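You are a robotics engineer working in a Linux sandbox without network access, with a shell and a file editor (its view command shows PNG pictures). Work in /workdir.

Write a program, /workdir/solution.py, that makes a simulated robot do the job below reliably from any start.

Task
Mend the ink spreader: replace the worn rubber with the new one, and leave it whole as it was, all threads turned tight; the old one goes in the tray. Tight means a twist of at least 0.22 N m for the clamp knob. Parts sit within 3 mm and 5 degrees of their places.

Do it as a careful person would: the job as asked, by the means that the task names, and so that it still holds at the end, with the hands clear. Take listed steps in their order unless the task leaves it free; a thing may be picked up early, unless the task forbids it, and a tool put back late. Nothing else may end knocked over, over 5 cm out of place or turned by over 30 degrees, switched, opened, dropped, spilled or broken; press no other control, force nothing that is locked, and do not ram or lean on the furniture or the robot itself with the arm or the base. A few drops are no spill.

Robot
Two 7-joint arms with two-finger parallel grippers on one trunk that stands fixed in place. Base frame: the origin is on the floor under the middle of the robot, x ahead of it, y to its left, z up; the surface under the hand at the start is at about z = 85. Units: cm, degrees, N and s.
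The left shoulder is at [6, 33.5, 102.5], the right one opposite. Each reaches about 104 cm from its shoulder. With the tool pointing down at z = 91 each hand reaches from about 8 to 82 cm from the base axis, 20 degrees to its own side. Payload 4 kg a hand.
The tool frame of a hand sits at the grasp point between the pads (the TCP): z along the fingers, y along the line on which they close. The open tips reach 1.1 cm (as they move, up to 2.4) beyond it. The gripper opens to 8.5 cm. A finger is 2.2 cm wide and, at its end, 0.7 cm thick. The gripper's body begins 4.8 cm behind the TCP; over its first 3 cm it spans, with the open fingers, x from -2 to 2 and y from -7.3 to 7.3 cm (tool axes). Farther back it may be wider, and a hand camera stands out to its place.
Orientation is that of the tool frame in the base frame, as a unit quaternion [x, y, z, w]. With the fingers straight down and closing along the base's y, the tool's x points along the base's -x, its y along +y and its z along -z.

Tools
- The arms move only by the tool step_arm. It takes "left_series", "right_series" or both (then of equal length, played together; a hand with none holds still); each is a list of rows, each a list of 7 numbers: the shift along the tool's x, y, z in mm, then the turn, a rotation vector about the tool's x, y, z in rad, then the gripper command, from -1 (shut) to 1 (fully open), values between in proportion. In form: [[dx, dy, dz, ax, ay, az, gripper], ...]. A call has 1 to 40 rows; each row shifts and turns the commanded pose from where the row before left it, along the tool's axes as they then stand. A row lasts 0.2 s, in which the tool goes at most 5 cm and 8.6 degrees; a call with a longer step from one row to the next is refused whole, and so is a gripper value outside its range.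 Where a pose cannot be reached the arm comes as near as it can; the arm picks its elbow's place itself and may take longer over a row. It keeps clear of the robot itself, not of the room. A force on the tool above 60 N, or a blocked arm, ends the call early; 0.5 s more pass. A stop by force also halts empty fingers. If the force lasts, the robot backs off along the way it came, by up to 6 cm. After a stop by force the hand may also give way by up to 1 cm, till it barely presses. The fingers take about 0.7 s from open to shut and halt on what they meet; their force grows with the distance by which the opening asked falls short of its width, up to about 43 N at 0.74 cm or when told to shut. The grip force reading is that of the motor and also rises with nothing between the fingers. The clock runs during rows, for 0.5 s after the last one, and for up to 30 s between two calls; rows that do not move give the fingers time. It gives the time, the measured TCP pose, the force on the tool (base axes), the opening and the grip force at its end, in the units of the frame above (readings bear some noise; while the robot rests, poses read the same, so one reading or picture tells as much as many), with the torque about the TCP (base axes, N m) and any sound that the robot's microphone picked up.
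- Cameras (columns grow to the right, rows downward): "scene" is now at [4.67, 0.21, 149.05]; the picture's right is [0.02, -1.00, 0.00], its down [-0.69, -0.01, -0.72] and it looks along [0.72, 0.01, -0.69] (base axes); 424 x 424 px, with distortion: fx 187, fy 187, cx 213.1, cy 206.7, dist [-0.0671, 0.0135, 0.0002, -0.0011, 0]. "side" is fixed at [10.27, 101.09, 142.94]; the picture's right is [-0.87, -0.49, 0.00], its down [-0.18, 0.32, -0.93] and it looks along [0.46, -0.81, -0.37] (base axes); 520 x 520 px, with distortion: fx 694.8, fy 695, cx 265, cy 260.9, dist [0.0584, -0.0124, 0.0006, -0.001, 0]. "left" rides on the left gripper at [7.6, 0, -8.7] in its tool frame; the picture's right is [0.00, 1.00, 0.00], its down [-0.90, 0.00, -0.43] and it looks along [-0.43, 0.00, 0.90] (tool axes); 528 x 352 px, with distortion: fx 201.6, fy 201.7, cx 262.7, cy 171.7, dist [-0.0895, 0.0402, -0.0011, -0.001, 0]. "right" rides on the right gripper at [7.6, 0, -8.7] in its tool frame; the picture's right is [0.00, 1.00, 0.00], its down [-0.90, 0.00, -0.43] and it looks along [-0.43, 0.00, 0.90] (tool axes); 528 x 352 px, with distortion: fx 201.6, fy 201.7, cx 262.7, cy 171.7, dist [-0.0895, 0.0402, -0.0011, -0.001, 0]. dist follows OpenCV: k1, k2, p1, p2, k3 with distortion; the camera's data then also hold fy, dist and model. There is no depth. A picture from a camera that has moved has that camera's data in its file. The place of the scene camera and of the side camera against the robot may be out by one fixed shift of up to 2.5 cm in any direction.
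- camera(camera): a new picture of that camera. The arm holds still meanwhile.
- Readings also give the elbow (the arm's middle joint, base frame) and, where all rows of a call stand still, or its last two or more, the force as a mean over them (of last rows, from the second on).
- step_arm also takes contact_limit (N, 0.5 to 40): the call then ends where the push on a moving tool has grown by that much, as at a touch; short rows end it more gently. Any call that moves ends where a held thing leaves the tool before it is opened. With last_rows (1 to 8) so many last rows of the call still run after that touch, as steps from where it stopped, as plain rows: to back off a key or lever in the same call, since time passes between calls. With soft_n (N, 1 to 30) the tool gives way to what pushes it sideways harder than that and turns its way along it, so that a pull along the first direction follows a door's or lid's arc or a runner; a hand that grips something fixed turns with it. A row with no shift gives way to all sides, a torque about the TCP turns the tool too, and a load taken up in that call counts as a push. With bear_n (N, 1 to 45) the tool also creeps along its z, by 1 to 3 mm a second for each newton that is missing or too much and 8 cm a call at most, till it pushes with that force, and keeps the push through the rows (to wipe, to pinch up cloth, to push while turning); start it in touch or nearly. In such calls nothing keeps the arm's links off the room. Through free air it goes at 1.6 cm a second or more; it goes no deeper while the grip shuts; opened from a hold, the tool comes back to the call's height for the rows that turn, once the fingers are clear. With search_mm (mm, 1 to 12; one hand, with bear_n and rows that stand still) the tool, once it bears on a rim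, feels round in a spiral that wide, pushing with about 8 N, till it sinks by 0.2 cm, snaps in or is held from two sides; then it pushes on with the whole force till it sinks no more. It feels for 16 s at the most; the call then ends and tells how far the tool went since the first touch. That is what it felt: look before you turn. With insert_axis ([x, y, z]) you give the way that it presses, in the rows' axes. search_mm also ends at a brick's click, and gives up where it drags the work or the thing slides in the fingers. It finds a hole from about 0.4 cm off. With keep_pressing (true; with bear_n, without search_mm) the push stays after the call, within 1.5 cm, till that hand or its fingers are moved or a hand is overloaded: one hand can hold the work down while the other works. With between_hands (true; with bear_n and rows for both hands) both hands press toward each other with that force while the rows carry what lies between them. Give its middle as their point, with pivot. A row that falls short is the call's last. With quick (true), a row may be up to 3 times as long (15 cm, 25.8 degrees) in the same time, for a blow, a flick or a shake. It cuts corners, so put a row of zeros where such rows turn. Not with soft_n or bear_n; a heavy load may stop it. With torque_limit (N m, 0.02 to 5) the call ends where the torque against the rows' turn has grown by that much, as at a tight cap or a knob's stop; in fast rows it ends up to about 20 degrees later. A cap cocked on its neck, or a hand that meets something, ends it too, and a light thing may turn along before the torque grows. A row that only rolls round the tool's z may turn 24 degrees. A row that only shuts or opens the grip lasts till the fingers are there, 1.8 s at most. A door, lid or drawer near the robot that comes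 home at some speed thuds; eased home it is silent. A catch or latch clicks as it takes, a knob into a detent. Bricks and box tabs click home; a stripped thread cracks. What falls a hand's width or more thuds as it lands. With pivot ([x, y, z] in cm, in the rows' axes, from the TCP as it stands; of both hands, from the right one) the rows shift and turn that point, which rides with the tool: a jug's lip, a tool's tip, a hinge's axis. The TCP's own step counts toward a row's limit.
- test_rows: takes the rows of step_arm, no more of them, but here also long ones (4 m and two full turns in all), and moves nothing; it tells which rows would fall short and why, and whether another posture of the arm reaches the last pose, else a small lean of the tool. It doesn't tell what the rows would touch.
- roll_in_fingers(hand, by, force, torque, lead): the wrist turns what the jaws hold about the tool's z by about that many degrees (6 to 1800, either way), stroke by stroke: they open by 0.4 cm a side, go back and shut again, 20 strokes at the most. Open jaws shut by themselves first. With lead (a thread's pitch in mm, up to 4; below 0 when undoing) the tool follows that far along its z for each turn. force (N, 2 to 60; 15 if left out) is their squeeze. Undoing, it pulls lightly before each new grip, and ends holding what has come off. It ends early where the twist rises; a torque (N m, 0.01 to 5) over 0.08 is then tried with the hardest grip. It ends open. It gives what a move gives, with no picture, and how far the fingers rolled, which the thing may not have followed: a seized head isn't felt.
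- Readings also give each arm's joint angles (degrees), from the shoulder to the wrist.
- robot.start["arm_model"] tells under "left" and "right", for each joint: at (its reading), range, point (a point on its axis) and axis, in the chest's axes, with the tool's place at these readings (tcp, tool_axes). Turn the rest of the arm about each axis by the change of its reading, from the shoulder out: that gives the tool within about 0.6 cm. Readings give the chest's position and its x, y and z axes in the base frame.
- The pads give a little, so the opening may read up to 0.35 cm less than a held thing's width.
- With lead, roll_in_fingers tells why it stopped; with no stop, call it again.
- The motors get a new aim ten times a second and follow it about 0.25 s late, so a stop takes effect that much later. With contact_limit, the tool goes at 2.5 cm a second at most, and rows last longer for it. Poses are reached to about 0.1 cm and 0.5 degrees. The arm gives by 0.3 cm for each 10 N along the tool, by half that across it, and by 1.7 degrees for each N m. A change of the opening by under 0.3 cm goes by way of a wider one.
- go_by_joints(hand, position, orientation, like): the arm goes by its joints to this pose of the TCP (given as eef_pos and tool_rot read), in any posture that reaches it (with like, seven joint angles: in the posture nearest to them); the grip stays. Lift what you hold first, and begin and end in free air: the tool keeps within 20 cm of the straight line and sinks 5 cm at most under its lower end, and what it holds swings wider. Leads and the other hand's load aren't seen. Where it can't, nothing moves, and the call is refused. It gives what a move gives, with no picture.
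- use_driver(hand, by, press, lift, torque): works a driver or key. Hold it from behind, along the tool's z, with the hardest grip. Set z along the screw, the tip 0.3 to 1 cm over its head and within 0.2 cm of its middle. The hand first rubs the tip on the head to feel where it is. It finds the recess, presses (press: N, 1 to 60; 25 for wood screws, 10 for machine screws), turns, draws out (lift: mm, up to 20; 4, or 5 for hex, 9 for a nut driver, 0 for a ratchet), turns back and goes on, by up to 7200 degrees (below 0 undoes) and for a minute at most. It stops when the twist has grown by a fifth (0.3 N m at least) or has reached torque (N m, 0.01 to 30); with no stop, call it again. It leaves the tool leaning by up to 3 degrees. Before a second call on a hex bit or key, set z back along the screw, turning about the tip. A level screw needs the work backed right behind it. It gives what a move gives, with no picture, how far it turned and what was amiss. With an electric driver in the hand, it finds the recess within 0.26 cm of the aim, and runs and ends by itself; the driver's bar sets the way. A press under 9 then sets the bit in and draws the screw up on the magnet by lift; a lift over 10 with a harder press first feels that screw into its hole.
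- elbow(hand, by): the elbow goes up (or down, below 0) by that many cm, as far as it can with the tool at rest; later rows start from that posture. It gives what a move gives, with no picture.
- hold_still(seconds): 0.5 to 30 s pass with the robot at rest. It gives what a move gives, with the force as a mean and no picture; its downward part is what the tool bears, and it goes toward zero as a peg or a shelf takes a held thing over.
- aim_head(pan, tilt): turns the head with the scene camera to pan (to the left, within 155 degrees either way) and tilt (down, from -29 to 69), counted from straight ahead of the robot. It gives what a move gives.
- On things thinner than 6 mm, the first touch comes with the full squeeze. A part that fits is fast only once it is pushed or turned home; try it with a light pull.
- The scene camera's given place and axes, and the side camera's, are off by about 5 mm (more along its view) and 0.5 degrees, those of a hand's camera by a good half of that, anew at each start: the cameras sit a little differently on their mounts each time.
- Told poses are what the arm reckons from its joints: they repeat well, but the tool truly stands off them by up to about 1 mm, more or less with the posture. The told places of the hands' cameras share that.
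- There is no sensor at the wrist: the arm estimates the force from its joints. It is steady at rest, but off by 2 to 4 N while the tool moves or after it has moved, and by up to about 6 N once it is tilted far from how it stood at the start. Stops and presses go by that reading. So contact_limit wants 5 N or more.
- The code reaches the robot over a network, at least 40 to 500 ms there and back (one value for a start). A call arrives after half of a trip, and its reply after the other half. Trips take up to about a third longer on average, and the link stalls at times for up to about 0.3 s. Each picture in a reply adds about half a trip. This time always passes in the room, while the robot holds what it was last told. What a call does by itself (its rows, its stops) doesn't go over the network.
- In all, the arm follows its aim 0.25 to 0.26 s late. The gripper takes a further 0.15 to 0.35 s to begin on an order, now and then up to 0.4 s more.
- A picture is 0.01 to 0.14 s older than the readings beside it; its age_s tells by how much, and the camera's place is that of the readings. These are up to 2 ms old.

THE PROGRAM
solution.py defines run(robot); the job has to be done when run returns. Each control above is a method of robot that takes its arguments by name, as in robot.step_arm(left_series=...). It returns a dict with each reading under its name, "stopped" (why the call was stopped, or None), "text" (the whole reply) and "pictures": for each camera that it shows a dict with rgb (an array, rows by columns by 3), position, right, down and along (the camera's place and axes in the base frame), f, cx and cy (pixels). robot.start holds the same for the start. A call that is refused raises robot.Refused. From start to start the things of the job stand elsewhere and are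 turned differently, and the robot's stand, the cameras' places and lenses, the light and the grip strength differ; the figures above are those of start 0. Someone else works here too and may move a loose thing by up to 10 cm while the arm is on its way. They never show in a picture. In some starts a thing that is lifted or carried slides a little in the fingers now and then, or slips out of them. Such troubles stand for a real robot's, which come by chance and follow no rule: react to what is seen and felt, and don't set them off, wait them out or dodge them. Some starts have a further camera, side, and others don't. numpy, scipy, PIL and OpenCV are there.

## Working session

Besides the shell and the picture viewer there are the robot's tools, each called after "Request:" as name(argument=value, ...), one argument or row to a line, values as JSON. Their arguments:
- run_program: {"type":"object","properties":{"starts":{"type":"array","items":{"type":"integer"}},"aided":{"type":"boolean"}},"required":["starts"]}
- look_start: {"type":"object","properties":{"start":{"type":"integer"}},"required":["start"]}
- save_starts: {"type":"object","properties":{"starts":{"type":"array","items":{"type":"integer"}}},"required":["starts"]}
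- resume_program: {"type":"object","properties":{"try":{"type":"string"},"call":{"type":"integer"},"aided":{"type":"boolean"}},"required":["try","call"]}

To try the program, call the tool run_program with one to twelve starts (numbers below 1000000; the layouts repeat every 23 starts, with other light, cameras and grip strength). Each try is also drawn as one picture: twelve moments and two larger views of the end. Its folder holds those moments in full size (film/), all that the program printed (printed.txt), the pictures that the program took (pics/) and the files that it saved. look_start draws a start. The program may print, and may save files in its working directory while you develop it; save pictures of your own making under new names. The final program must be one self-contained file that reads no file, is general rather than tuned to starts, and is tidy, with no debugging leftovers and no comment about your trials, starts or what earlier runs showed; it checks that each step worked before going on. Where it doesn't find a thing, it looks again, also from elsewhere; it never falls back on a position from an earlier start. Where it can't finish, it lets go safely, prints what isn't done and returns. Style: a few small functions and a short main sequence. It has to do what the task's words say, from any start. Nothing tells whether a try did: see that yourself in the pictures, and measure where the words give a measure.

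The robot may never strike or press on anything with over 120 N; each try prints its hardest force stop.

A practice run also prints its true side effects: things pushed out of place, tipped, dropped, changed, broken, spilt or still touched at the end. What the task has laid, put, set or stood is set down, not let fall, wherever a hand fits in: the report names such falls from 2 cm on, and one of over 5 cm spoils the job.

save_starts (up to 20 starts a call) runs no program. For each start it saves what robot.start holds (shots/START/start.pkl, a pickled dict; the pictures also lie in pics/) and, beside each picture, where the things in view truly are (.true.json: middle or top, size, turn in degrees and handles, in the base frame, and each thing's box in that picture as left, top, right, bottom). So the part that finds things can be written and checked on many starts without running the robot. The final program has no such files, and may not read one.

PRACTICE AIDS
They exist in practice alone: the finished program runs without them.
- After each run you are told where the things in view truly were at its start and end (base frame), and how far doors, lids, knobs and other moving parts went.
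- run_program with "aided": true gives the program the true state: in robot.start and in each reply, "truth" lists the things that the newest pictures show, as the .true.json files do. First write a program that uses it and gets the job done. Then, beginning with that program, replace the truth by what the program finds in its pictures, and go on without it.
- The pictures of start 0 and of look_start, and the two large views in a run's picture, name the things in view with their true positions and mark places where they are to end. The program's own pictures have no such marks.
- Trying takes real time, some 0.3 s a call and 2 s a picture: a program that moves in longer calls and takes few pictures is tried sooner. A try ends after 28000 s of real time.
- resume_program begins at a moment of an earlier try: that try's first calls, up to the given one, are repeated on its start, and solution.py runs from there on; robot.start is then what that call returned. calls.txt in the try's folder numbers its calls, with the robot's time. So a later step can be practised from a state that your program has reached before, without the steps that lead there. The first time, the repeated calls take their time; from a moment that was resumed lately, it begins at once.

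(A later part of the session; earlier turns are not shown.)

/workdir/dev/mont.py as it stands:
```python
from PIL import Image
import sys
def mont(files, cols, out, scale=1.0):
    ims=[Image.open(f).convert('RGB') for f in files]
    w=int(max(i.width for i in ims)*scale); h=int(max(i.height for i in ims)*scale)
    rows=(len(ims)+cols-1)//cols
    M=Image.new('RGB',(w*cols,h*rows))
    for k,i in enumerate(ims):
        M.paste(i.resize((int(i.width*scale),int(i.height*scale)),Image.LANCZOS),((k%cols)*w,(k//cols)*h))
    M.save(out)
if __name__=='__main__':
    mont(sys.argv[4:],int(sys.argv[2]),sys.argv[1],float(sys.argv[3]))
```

View /workdir/dev/a.png

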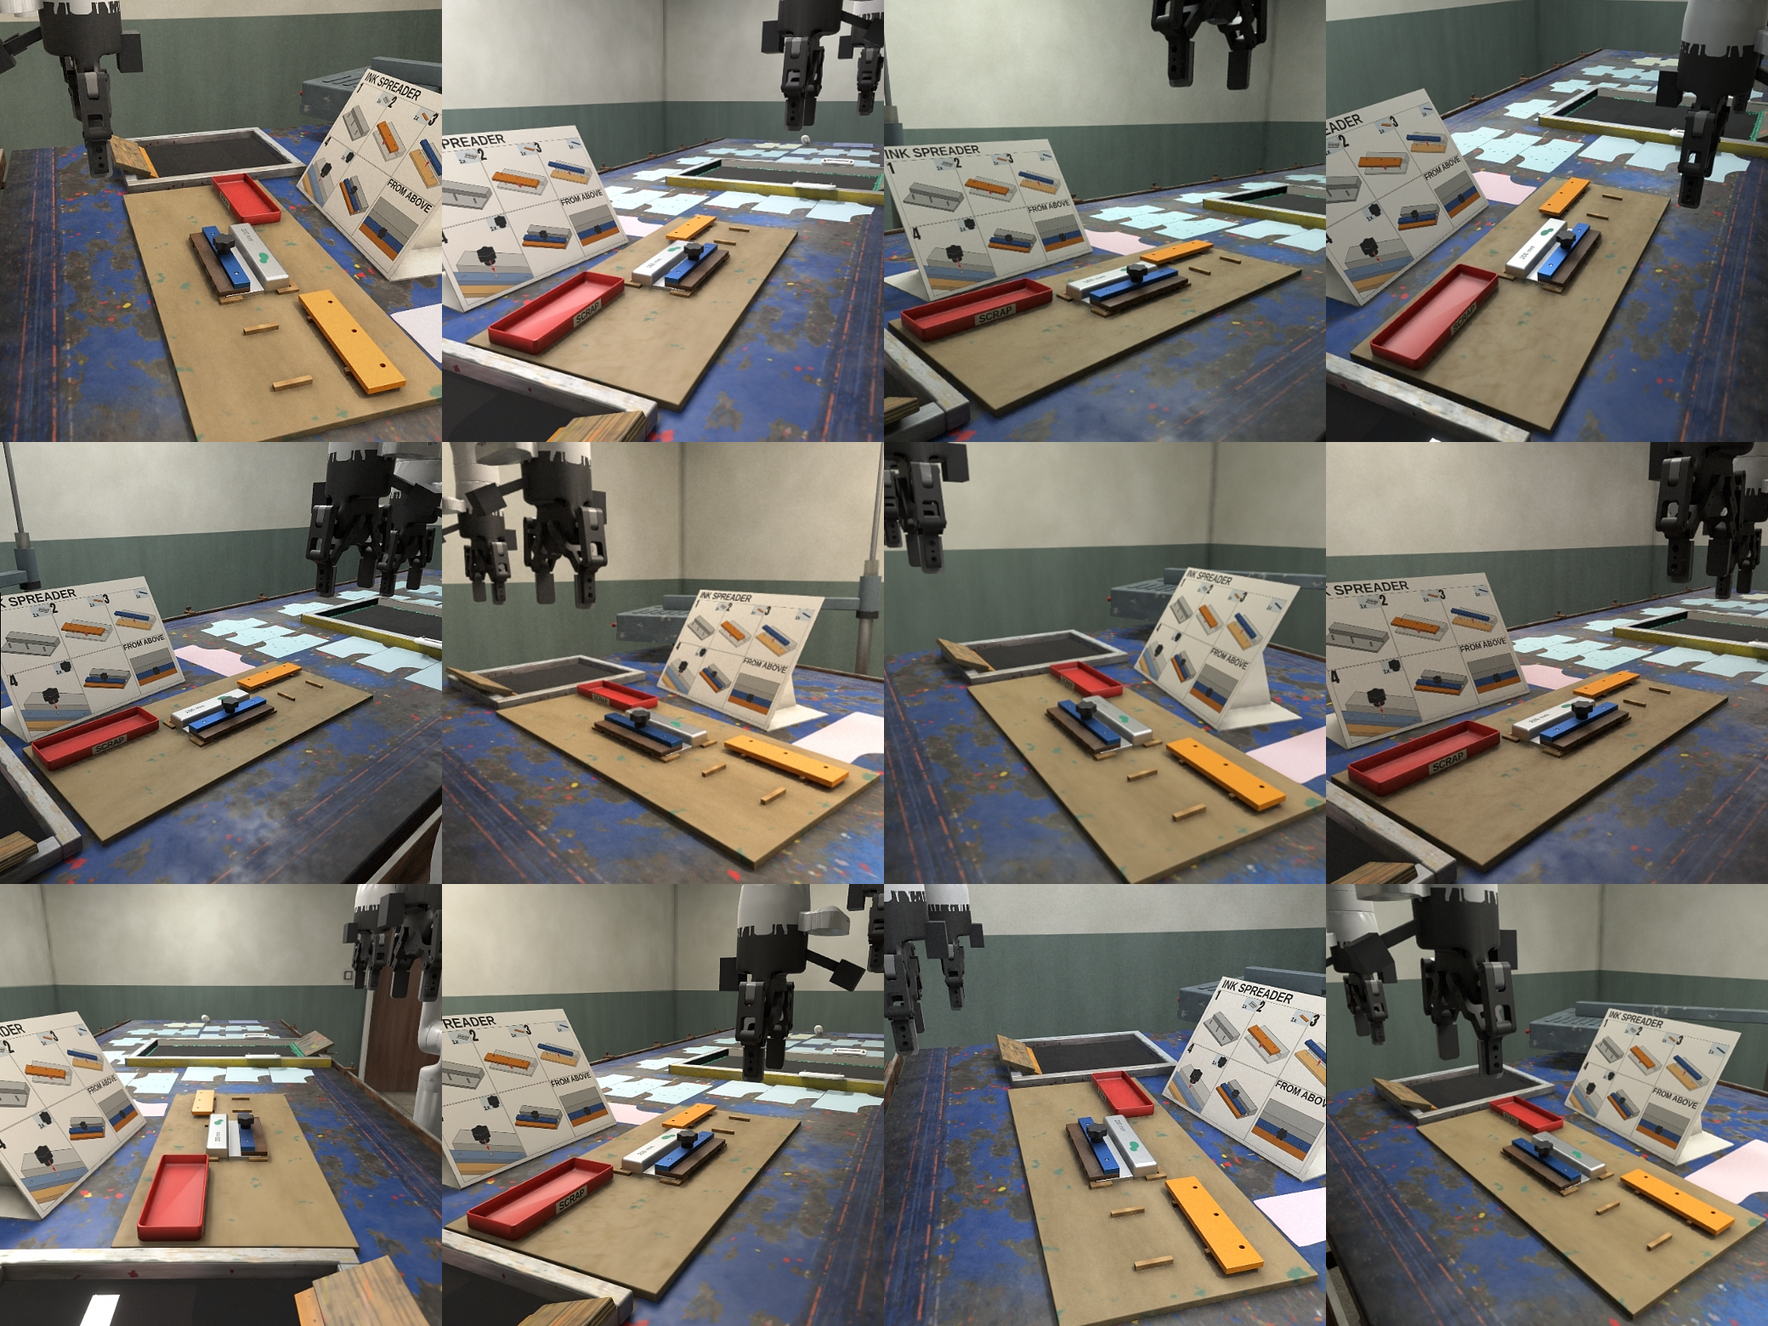

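View /workdir/dev/b.png

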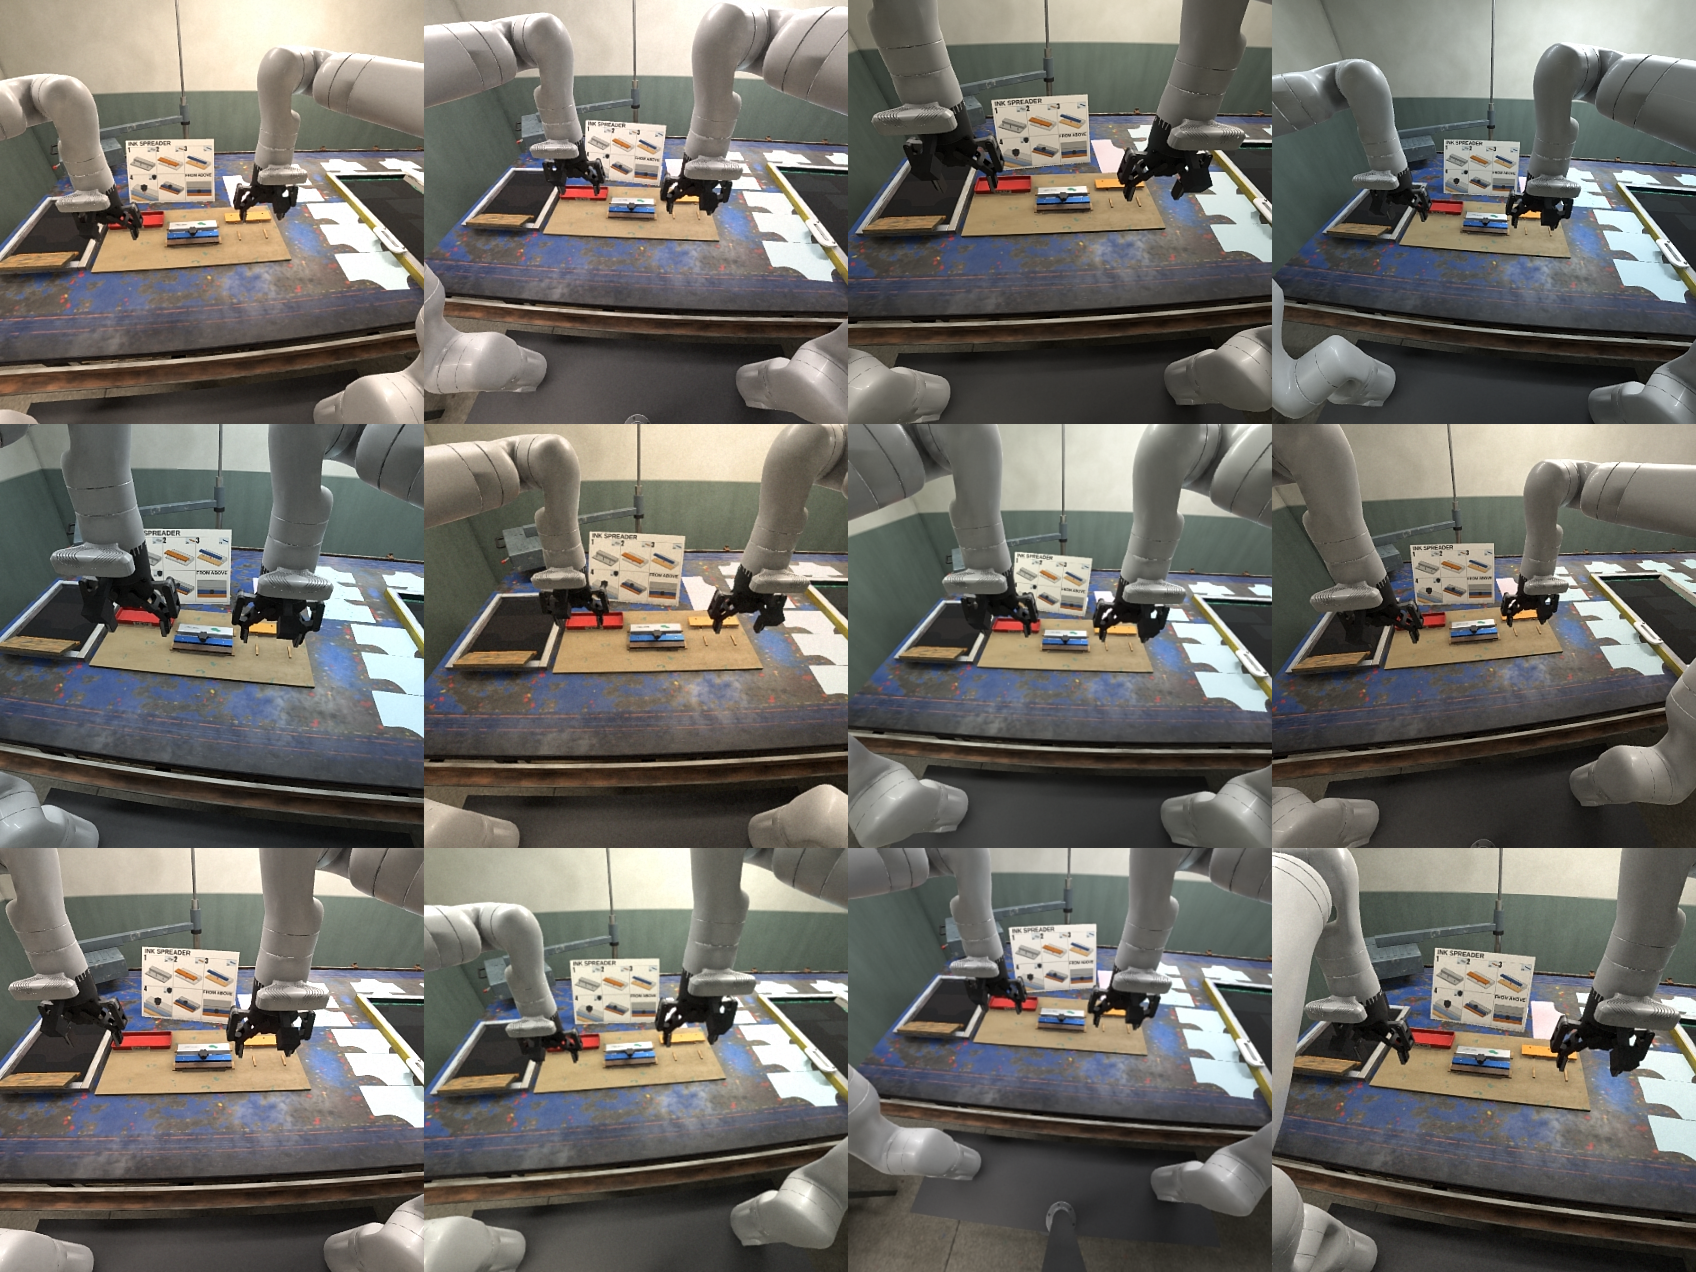

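```bash
cd /workdir && cat > dev/lib0.py <<'E'
import pickle, time
import numpy as np
from scipy.spatial.transform import Rotation as Rot

LOG = []
def frame(yaw, lean=0.0):
    """tool down; camera side (tool x) points to azimuth yaw; lean about tool y"""
    c, s = np.cos(np.radians(yaw)), np.sin(np.radians(yaw))
    R = np.array([[c, s, 0], [s, -c, 0], [0, 0, -1.0]])
    return R @ Rot.from_euler('y', lean, degrees=True).as_matrix()

class Arm:
    def __init__(s, robot, name):
        s.robot, s.name, s.r, s.g = robot, name, robot.start, 1.0
    @property
    def p(s): return np.array(s.r[s.name + '_eef_pos'], float)
    @property
    def R(s): return Rot.from_quat(s.r[s.name + '_tool_rot']).as_matrix()
    def show(s, tag=''):
        n = s.name; r = s.r
        print(tag, 't', r['t'], n, r[n+'_eef_pos'], np.round(Rot.from_matrix(s.R @ frame(0).T).as_rotvec(degrees=True),1), 'F', r[n+'_contact_force'], 'M', r[n+'_moment'], 'open', r[n+'_opening'], r[n+'_finger_force'], 'J', r[n+'_joint angles'], 'stop', r['stopped'], list(r.get('pictures', {})))
    def rows(s, p, R, step=3.0, turn=7.0):
        p0, R0 = s.p, s.R
        R = R0 if R is None else R
        rv = Rot.from_matrix(R0.T @ R).as_rotvec()
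        n = int(max(1, np.ceil(np.linalg.norm(p - p0) / step), np.ceil(np.degrees(np.linalg.norm(rv)) / turn)))
        out = []
        for k in range(n):
            Rk = R0 @ Rot.from_rotvec(rv * k / n).as_matrix()
            out.append([*map(float, Rk.T @ (p - p0) * 10 / n), *map(float, rv / n), s.g])
        return out
    def step(s, rows, **kw):
        s.r = s.robot.step_arm(**{s.name + '_series': rows}, **kw)
        return s.r
    def move(s, p, R=None, step=3.0, **kw):
        s.step(s.rows(np.array(p, float), R, step), **kw)
        s.show('move %s' % np.round(p, 2))
    def grip(s, width):
        s.g = float(np.clip(width / 8.5 * 2 - 1, -1, 1))
        s.step([[0]*6 + [s.g]]); s.show('grip')
    def pic(s, tag, cam=None):
        r = s.robot.camera(camera=cam or s.name)
        s.r = r
        LOG.append((tag, r))
        pickle.dump(LOG, open('log.pkl', 'wb'))
        return r
E
cat dev/lib0.py > solution.py; cat >> solution.py <<'E'

def run(robot):
    L, R = Arm(robot, 'left'), Arm(robot, 'right')
    R.move([50, -5, 108], frame(180)); print(R.r['text'])
    R.pic('over'); print(R.r['text'])
    R.move([60, 1, 96], frame(180)); R.pic('k180')
    R.move([62, 1, 96], frame(270)); R.pic('k270')
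    R.move([62, 1, 95], frame(270, -20)); R.pic('k270l')
    R.move([62, -23, 96], frame(270)); R.pic('rest')
    R.move([70, -23, 93], frame(270)); R.pic('new')
    R.move([66, -23, 96], frame(180)); R.pic('new180')
    R.move([50, -23, 105], frame(180))
    L.r = R.r
    L.move([68, 25, 96], frame(180)); L.pic('tray')
    L.move([62, 1, 96], frame(90)); L.pic('k90')
E
```

```text
(no output)
```

Request:
run_program(
  starts=[0],
  aided=true,
)

```text
start 0: the program crashed; ended at 2 s after 2 calls; force stops 0; side effects: none; picture: runs/003_start0/film.png
truly, at the start (base frame, cm): new rubber middle [72.0, -23.0, 87.4], turned -90.0 degrees; clamp bar middle [62.0, 1.0, 88.4], turned -90.0 degrees; clamp knob middle [62.0, 1.0, 90.2], turned -90.0 degrees; worn rubber middle [60.8, 1.0, 87.4], turned -90.0 degrees; tray top [73.5, 25.0, 86.6], turned -90.0 degrees; spreader holder middle [64.7, 1.0, 87.9], turned -90.0 degrees; tray middle [73.5, 25.0, 87.4], turned -90.0 degrees; spreader parts board middle [65.0, 1.0, 86.0], turned -90.0 degrees
truly, at the end (base frame, cm): new rubber middle [72.0, -23.0, 87.4], turned -90.0 degrees; clamp bar middle [62.0, 1.0, 88.4], turned -90.0 degrees; clamp knob middle [62.0, 1.0, 90.2], turned -90.0 degrees; worn rubber middle [60.8, 1.0, 87.4], turned -90.0 degrees; tray top [73.5, 25.0, 86.6], turned -90.0 degrees; spreader holder middle [64.7, 1.0, 87.9], turned -90.0 degrees; spreader parts board middle [65.0, 1.0, 86.0], turned -90.0 degrees; tray middle [73.5, 25.0, 87.4], turned -90.0 degrees
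move [ 50  -5 108] t 2.2 right [50.01, -4.94, 107.98] [  0.2   0.2 180. ] F [0.3, 0.2, 2.7] M [-0.03, 0.01, -0.01] open 8.51 0.0 J [25.0, 30.5, -14.3, 60.2, 7.2, 90.2, 142.7] stop None []
t: 2.2
left_eef_pos: [40.46, 21.77, 114.99]
left_tool_rot: [0.002, 1.0, 0.0, 0.002]
left_contact_force: [0.8, -0.2, 0.8]
left_moment: [0.07, 0.13, 0.05]
left_opening: 8.51
left_finger_force: 0.0
left_joint angles: [-2.7, 7.8, -24.4, 79.8, 3.3, 92.9, 158.8]
left_elbow: [11.38, 33.8, 144.21]
right_eef_pos: [50.01, -4.94, 107.98]
right_tool_rot: [0.0, 1.0, -0.001, -0.001]
right_contact_force: [0.3, 0.2, 2.7]
right_moment: [-0.03, 0.01, -0.01]
right_opening: 8.51
right_finger_force: 0.0
right_joint angles: [25.0, 30.5, -14.3, 60.2, 7.2, 90.2, 142.7]
right_elbow: [25.5, -24.52, 138.82]
right joints allow a turn about the tool's z of: [350.0, -40.0]
chest position: [-0.0, 0.02, 102.48]
chest axes: [[1.0, 0.0, 0.0], [0.0, 1.0, 0.0], [0.0, 0.0, 1.0]]
head pan, tilt: [1.2, 44.0]
taken
Traceback (most recent call last):
  File "solution.py", line 52, in run
    R.move([60, 1, 96], frame(180)); R.pic('k180')
    ~~~~~~^^^^^^^^^^^^^^^^^^^^^^^^^
  File "solution.py", line 36, in move
    s.step(s.rows(np.array(p, float), R, step), **kw)
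           ~~~~~~^^^^^^^^^^^^^^^^^^^^^^^^^^^^^
  File "solution.py", line 23, in rows
    p0, R0 = s.p, s.R
             ^^^
  File "solution.py", line 16, in p
    def p(s): return np.array(s.r[s.name + '_eef_pos'], float)
                              ~~~^^^^^^^^^^^^^^^^^^^^^
KeyError: 'right_eef_pos'
```

```bash
cd /workdir && python3 - <<'E'
s=open('dev/lib0.py').read()
s=s.replace("""        s.r = r
        LOG.append((tag, r))""","""        r['state'] = s.r
        LOG.append((tag, r))""")
open('dev/lib0.py','w').write(s)
E
cat dev/lib0.py > solution.py; cat >> solution.py <<'E'

def run(robot):
    L, R = Arm(robot, 'left'), Arm(robot, 'right')
    R.move([50, -5, 108], frame(180))
    r = R.pic('over'); print({k: v for k, v in r.items() if k not in ('pictures', 'state')})
    R.move([60, 1, 96], frame(180)); R.pic('k180')
    R.move([62, 1, 96], frame(90)); R.pic('k90')
    R.move([62, 1, 95], frame(90, 20)); R.pic('k90l')
    R.move([62, -23, 96], frame(90)); R.pic('rest')
    R.move([70, -23, 93], frame(90)); R.pic('new')
    R.move([66, -23, 96], frame(180)); R.pic('new180')
    R.move([50, -23, 105], frame(180))
    L.r = R.r
    L.move([68, 25, 96], frame(180)); L.pic('tray')
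    L.move([62, 1, 96], frame(270)); L.pic('k270')
E
```

```text
(no output)
```

Request:
run_program(
  starts=[0],
  aided=true,
)

```text
start 0: the program ran to its end; ended at 26 s after 19 calls; force stops 0; side effects: none; picture: runs/004_start0/film.png
truly, at the start (base frame, cm): new rubber middle [72.0, -23.0, 87.4], turned -90.0 degrees; clamp bar middle [62.0, 1.0, 88.4], turned -90.0 degrees; clamp knob middle [62.0, 1.0, 90.2], turned -90.0 degrees; worn rubber middle [60.8, 1.0, 87.4], turned -90.0 degrees; tray top [73.5, 25.0, 86.6], turned -90.0 degrees; spreader holder middle [64.7, 1.0, 87.9], turned -90.0 degrees; tray middle [73.5, 25.0, 87.4], turned -90.0 degrees; spreader parts board middle [65.0, 1.0, 86.0], turned -90.0 degrees
truly, at the end (base frame, cm): new rubber middle [72.0, -23.0, 87.4], turned -90.0 degrees; clamp bar middle [62.0, 1.0, 88.4], turned -90.0 degrees; clamp knob middle [62.0, 1.0, 90.2], turned -90.0 degrees; worn rubber middle [60.8, 1.0, 87.4], turned -90.0 degrees; tray top [73.5, 25.0, 86.6], turned -90.0 degrees; spreader holder middle [64.7, 1.0, 87.9], turned -90.0 degrees; spreader parts board middle [65.0, 1.0, 86.0], turned -90.0 degrees; tray middle [73.5, 25.0, 87.4], turned -90.0 degrees; spreader leaflet middle [96.7, 7.9, 98.3], turned -91.0 degrees; fabric panel middle [97.0, -24.2, 85.0], its own corners [[82.7, -28.9, 85.0], [111.6, -27.9, 85.0], [111.2, -16.9, 85.0], [82.3, -17.9, 85.0]], 100% lying open
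0, 88.4], 'size': [20.0, 2.6, 1.0], 'yaw': -90.0, 'tilt': 0, 'foot_top_z': [87.9, 88.9]}, {'name': 'clamp knob', 'centre': [62.0, 1.0, 90.2], 'size': [3.7, 3.2, 2.6], 'yaw': -90.0, 'tilt': 0, 'foot_top_z': [88.9, 91.5]}, {'name': 'worn rubber', 'centre': [60.8, 1.0, 87.4], 'size': [20.0, 5.0, 0.9], 'yaw': -90.0, 'tilt': 0, 'foot_top_z': [87.0, 87.9]}, {'name': 'tray', 'top': [73.5, 25.0, 86.6], 'size': [22.0, 7.8], 'yaw': -90.0}, {'name': 'spreader holder', 'centre': [64.7, 1.0, 87.9], 'size': [20.0, 10.6, 3.4], 'yaw': -90.0, 'tilt': 0, 'foot_top_z': [86.2, 89.6]}, {'name': 'spreader parts board', 'centre': [65.0, 1.0, 86.0], 'size': [72.0, 32.0, 2.0], 'yaw': -90.0, 'tilt': 0, 'foot_top_z': [85.0, 87.0]}, {'name': 'tray', 'centre': [73.5, 25.0, 87.4], 'size': [22.6, 8.5, 2.4], 'yaw': -90.0, 'tilt': 0, 'foot_top_z': [86.2, 88.6]}]}
move [60  1 96] t 4.2 right [60.09, 0.97, 96.02] [  0.    0.2 180. ] F [1.5, -0.3, 0.9] M [-0.03, 0.28, 0.0] open 8.51 0.6 J [27.7, 51.4, -13.0, 42.9, 10.1, 86.5, 143.4] stop None []
move [62  1 96] t 7.7 right [61.92, 0.99, 96.08] [ 0.4 -0.4 90. ] F [-1.1, 0.9, 2.0] M [-0.13, -0.12, 0.01] open 8.51 0.0 J [32.2, 53.5, 4.1, 37.3, -3.8, 89.0, 60.3] stop None []
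move [62  1 95] t 9.2 right [62.07, 1.01, 95.04] [ 15.5 -15.7  89.3] F [0.3, 0.8, 1.6] M [-0.15, 0.11, -0.08] open 8.51 0.0 J [20.3, 46.2, -5.3, 57.9, -15.4, 68.5, 71.3] stop None []
move [ 62 -23  96] t 11.8 right [61.89, -23.06, 95.92] [ 0.1  0.1 89.8] F [-1.4, 0.7, 2.2] M [-0.2, -0.36, -0.09] open 8.51 0.0 J [11.4, 39.1, 3.0, 66.1, -2.1, 75.1, 81.3] stop None []
move [ 70 -23  93] t 13.2 right [70.0, -22.96, 93.05] [ 0.1  0.3 89.8] F [0.7, 2.1, 0.6] M [-0.21, 0.07, 0.04] open 8.51 0.0 J [9.8, 53.2, 2.9, 43.5, -2.3, 83.7, 82.0] stop None []
move [ 66 -23  96] t 16.7 right [65.99, -23.03, 96.06] [   0.7   -0.  -179.7] F [0.6, -0.2, 0.9] M [-0.01, -0.03, 0.06] open 8.51 0.1 J [2.8, 45.9, -15.8, 54.6, 11.6, 80.5, 164.5] stop None []
move [ 50 -23 105] t 18.9 right [49.98, -22.93, 105.06] [  0.    0.  179.5] F [0.6, 2.0, -0.4] M [-0.17, 0.02, 0.11] open 8.51 0.0 J [0.4, 21.0, -18.2, 80.8, 6.6, 79.2, 160.9] stop None []
move [68 25 96] t 21.9 left [68.02, 24.97, 96.1] [  0.    0.2 179.8] F [-0.6, -0.8, 0.4] M [-0.12, 0.04, 0.2] open 8.51 0.1 J [0.1, 49.6, -19.5, 47.9, 14.7, 84.3, 165.7] stop None []
move [62  1 96] t 25.4 left [62.02, 1.0, 95.85] [  0.1   0.1 -89.7] F [0.4, -1.1, -0.3] M [-0.08, 0.31, 0.12] open 8.51 0.0 J [29.1, 52.1, -1.8, 40.8, 1.5, 87.2, 59.3] stop None []
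```

```bash
cd /workdir && ls -R runs/004_start0 | head -60; head -c 900 runs/004_start0/printed.txt; echo; cat runs/004_start0/calls.txt | cut -c1-200; python3 dev/mont.py dev/a.png 2 1.7 $(ls runs/004_start0/pics/*right.png | tail -7 | head -4);  python3 dev/mont.py dev/b.png 2 1.7 $(ls runs/004_start0/pics/*right.png | tail -3) $(ls runs/004_start0/pics/*left.png | tail -2)
```

```text
runs/004_start0:
calls.txt
film
film.png
log.pkl
pics
printed.txt
solution.py

runs/004_start0/film:
00_0s.png
01_0s.png
02_8s.png
03_8s.png
04_13s.png
05_13s.png
06_19s.png
07_19s.png
08_25s.png
09_25s.png
10_26s.png
11_26s.png

runs/004_start0/pics:
000_left.json
000_left.png
000_right.json
000_right.png
000_scene.json
000_scene.png
000_side.json
000_side.png
002_right.json
002_right.png
004_right.json
004_right.png
007_right.json
007_right.png
009_right.json
009_right.png
011_right.json
011_right.png
014_right.json
014_right.png
016_right.json
016_right.png
020_left.json
020_left.png
023_left.json
023_left.png
move [ 50  -5 108] t 2.2 right [49.99, -4.94, 107.99] [  0.2   0.2 180. ] F [0.5, 0.6, 2.7] M [-0.09, 0.06, 0.01] open 8.51 0.0 J [25.0, 30.5, -14.2, 60.2, 7.2, 90.2, 142.6] stop None []
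{'stopped': None, 'text': 'taken', 'taken': '', 'truth': [{'name': 'new rubber', 'centre': [72.0, -23.0, 87.4], 'size': [20.0, 5.0, 0.9], 'yaw': -90.0, 'tilt': 0, 'foot_top_z': [87.0, 87.9]}, {'name': 'clamp bar', 'centre': [62.0, 1.0, 88.4], 'size': [20.0, 2.6, 1.0], 'yaw': -90.0, 'tilt': 0, 'foot_top_z': [87.9, 88.9]}, {'name': 'clamp knob', 'centre': [62.0, 1.0, 90.2], 'size': [3.7, 3.2, 2.6], 'yaw': -90.0, 'tilt': 0, 'foot_top_z': [88.9, 91.5]}, {'name': 'worn rubber', 'centre': [60.8, 1.0, 87.4], 'size': [20.0, 5.0, 0.9], 'yaw': -90.0, 'tilt': 0, 'foot_top_z': [87.0, 87.9]}, {'name': 'tray', 'top': [73.5, 25.0, 86.6], 'size': [22.0, 7.8], 'yaw': -90.0}, {'name': 'spreader holder', 'centre': [64.7, 1
1 2.2 s step_arm
2 2.3 s camera
3 4.2 s step_arm
4 4.4 s camera
5 7.7 s step_arm
6 7.8 s camera
7 9.2 s step_arm
8 9.3 s camera
9 11.8 s step_arm
10 11.9 s camera
11 13.2 s step_arm
12 13.4 s camera
13 16.7 s step_arm
14 16.8 s camera
15 18.9 s step_arm
16 21.9 s step_arm
17 22.1 s camera
18 25.4 s step_arm
19 25.6 s camera
```

View /workdir/dev/a.png

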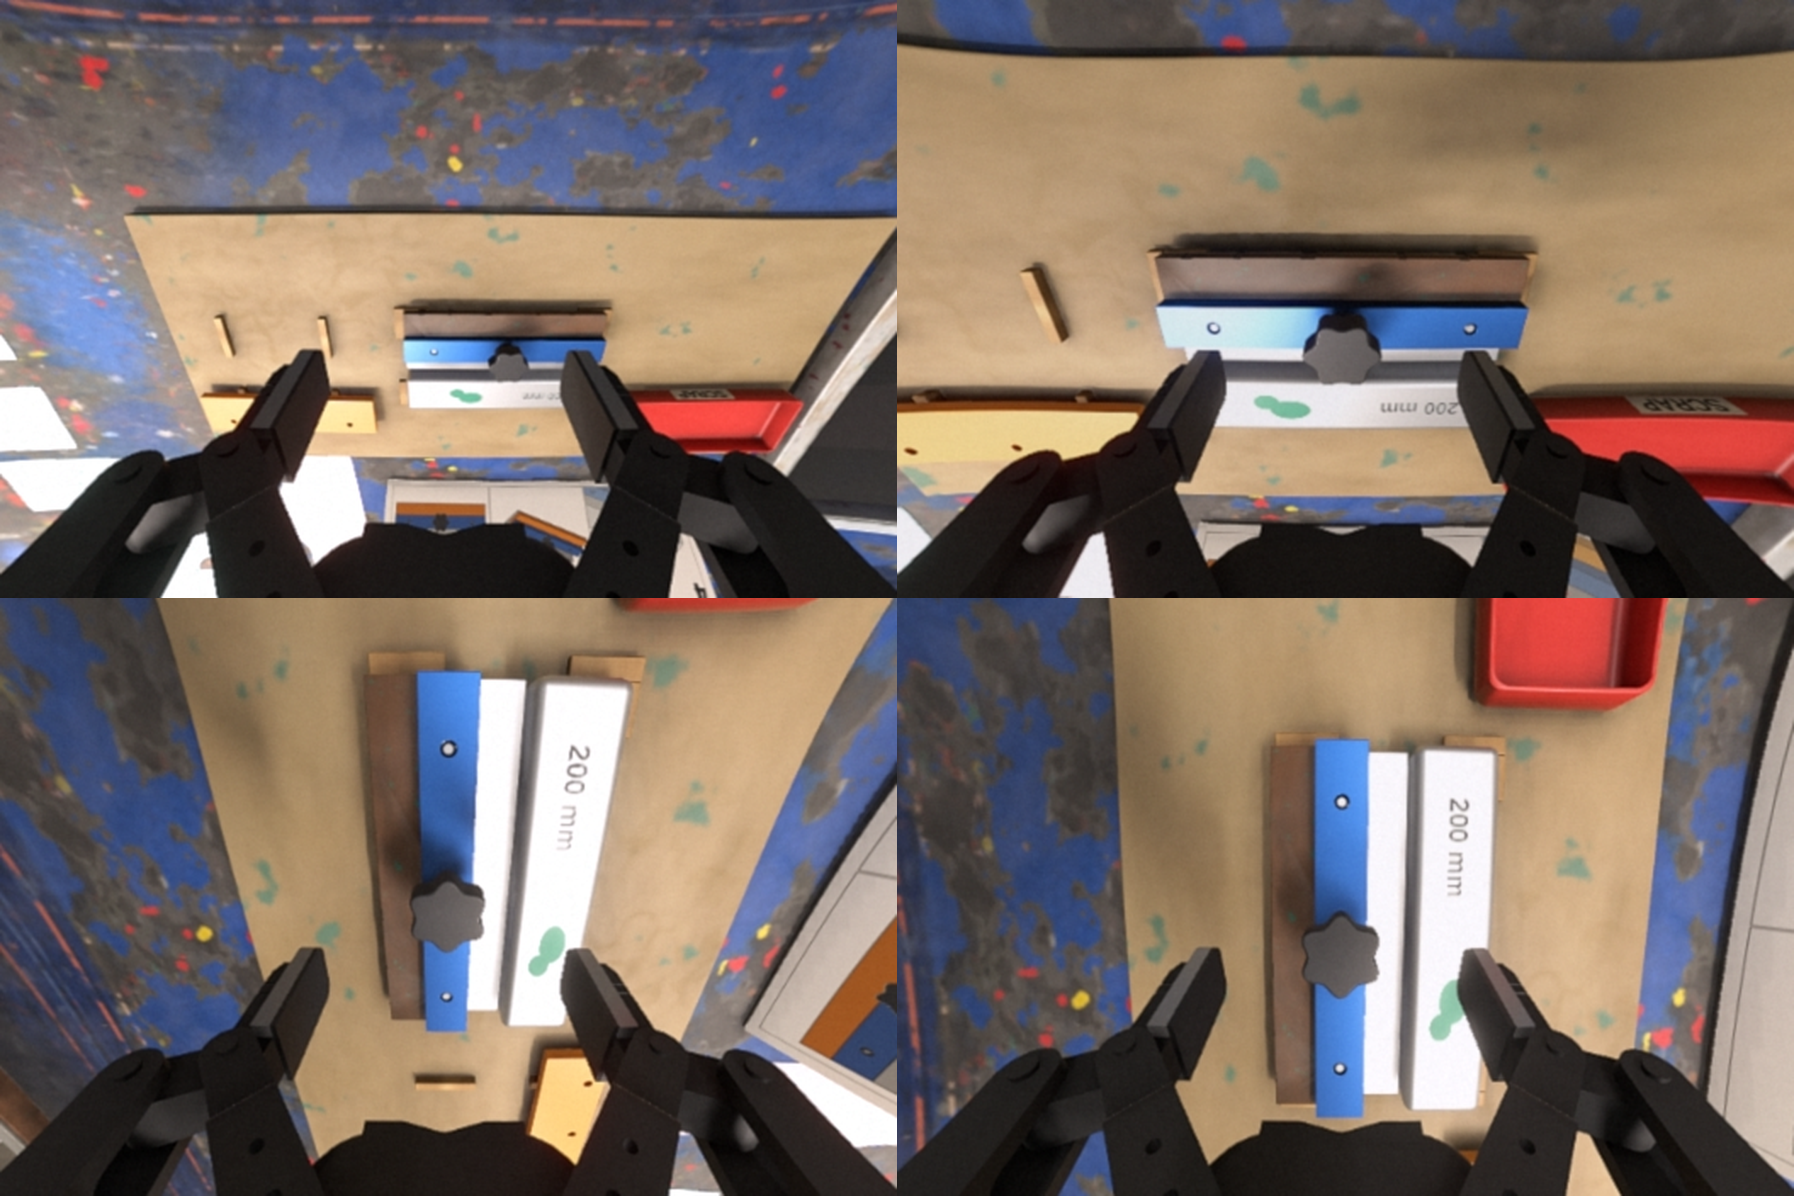

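View /workdir/dev/b.png

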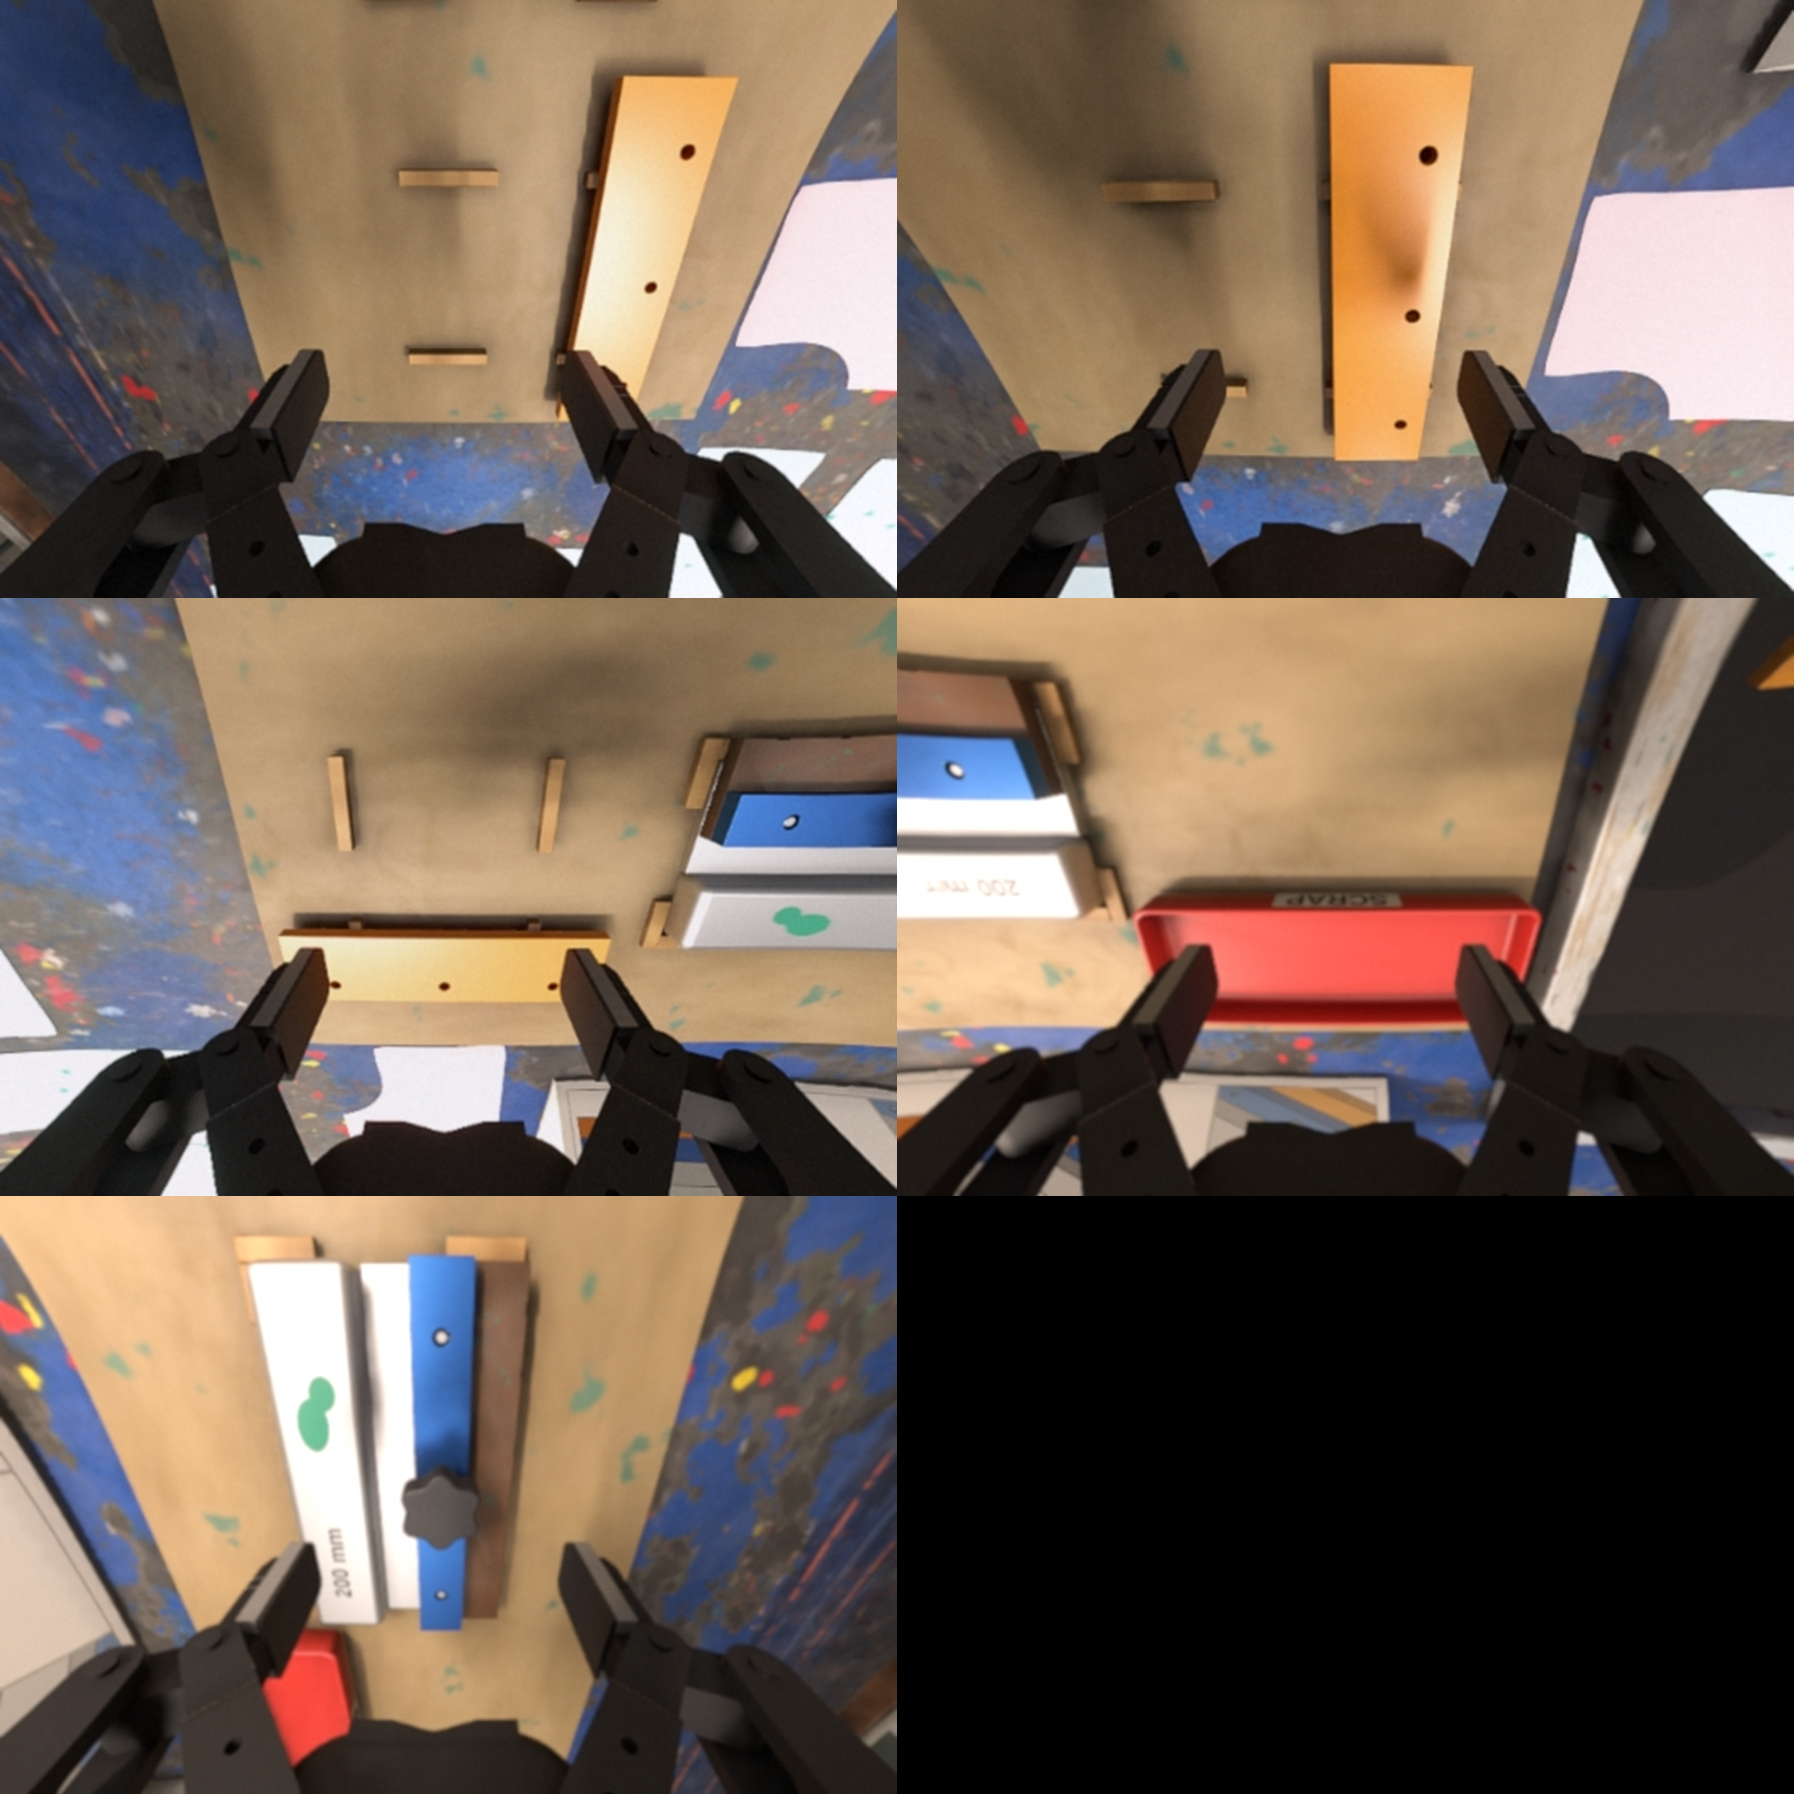

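```bash
cd /workdir && cat > dev/vis0.py <<'E'
import numpy as np, cv2, pickle
def project(pic, P):
    d = np.asarray(P, float) - pic['position']
    z = d @ pic['along']
    x, y = d @ pic['right'] / z, d @ pic['down'] / z
    k1, k2, p1, p2, k3 = pic['dist']
    r2 = x*x + y*y
    g = 1 + r2*(k1 + r2*(k2 + r2*k3))
    u = x*g + 2*p1*x*y + p2*(r2 + 2*x*x)
    v = y*g + p1*(r2 + 2*y*y) + 2*p2*x*y
    return np.stack([pic['f']*u + pic['cx'], pic['fy']*v + pic['cy']], -1)
def ortho(pic, x0, x1, y0, y1, z, res=0.025, grid=True):
    # rows: x descending; cols: y descending
    xs = np.arange(x1, x0, -res); ys = np.arange(y1, y0, -res)
    X, Y = np.meshgrid(xs, ys, indexing='ij')
    uv = project(pic, np.stack([X, Y, np.full_like(X, z)], -1)).astype(np.float32)
    im = cv2.remap(pic['rgb'], uv[..., 0], uv[..., 1], cv2.INTER_CUBIC)
    if grid:
        im = np.ascontiguousarray(im)
        for x in range(int(np.ceil(x0)), int(x1)+1):
            r = int(round((x1-x)/res)); cv2.line(im, (0, r), (12, r), (0,255,0), 1); cv2.putText(im, str(x), (14, r+4), 0, 0.4, (0,255,0))
            for y in range(int(np.ceil(y0)), int(y1)+1):
                c = int(round((y1-y)/res)); cv2.circle(im, (c, r), 1, (255,0,255), -1)
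        for y in range(int(np.ceil(y0)), int(y1)+1):
            c = int(round((y1-y)/res)); cv2.putText(im, str(y), (c-6, 12), 0, 0.4, (0,255,0))
    return im
def save(f, im): cv2.imwrite(f, np.ascontiguousarray(im[..., ::-1]))
def load(run):
    return {t: list(r['pictures'].values())[0] for t, r in pickle.load(open(f'runs/{run}/log.pkl', 'rb'))}
E
cat > dev/t.py <<'E'
import sys; sys.path.insert(0,'dev')
from vis0 import *
P=load('004_start0')
a=ortho(P['k90l'],57,72,-11,13,88.9,0.028)
b=ortho(P['k90l'],57,72,-11,13,87.0,0.028)
c=ortho(P['new'],58,76,-35,-11,87.9,0.028)
d=ortho(P['rest'],58,76,-35,-11,87.0,0.028)
save('dev/a.png',np.vstack([np.hstack([a,b]),np.hstack([c,d])]))
E
python3 dev/t.py
```

```text
(no output)
```

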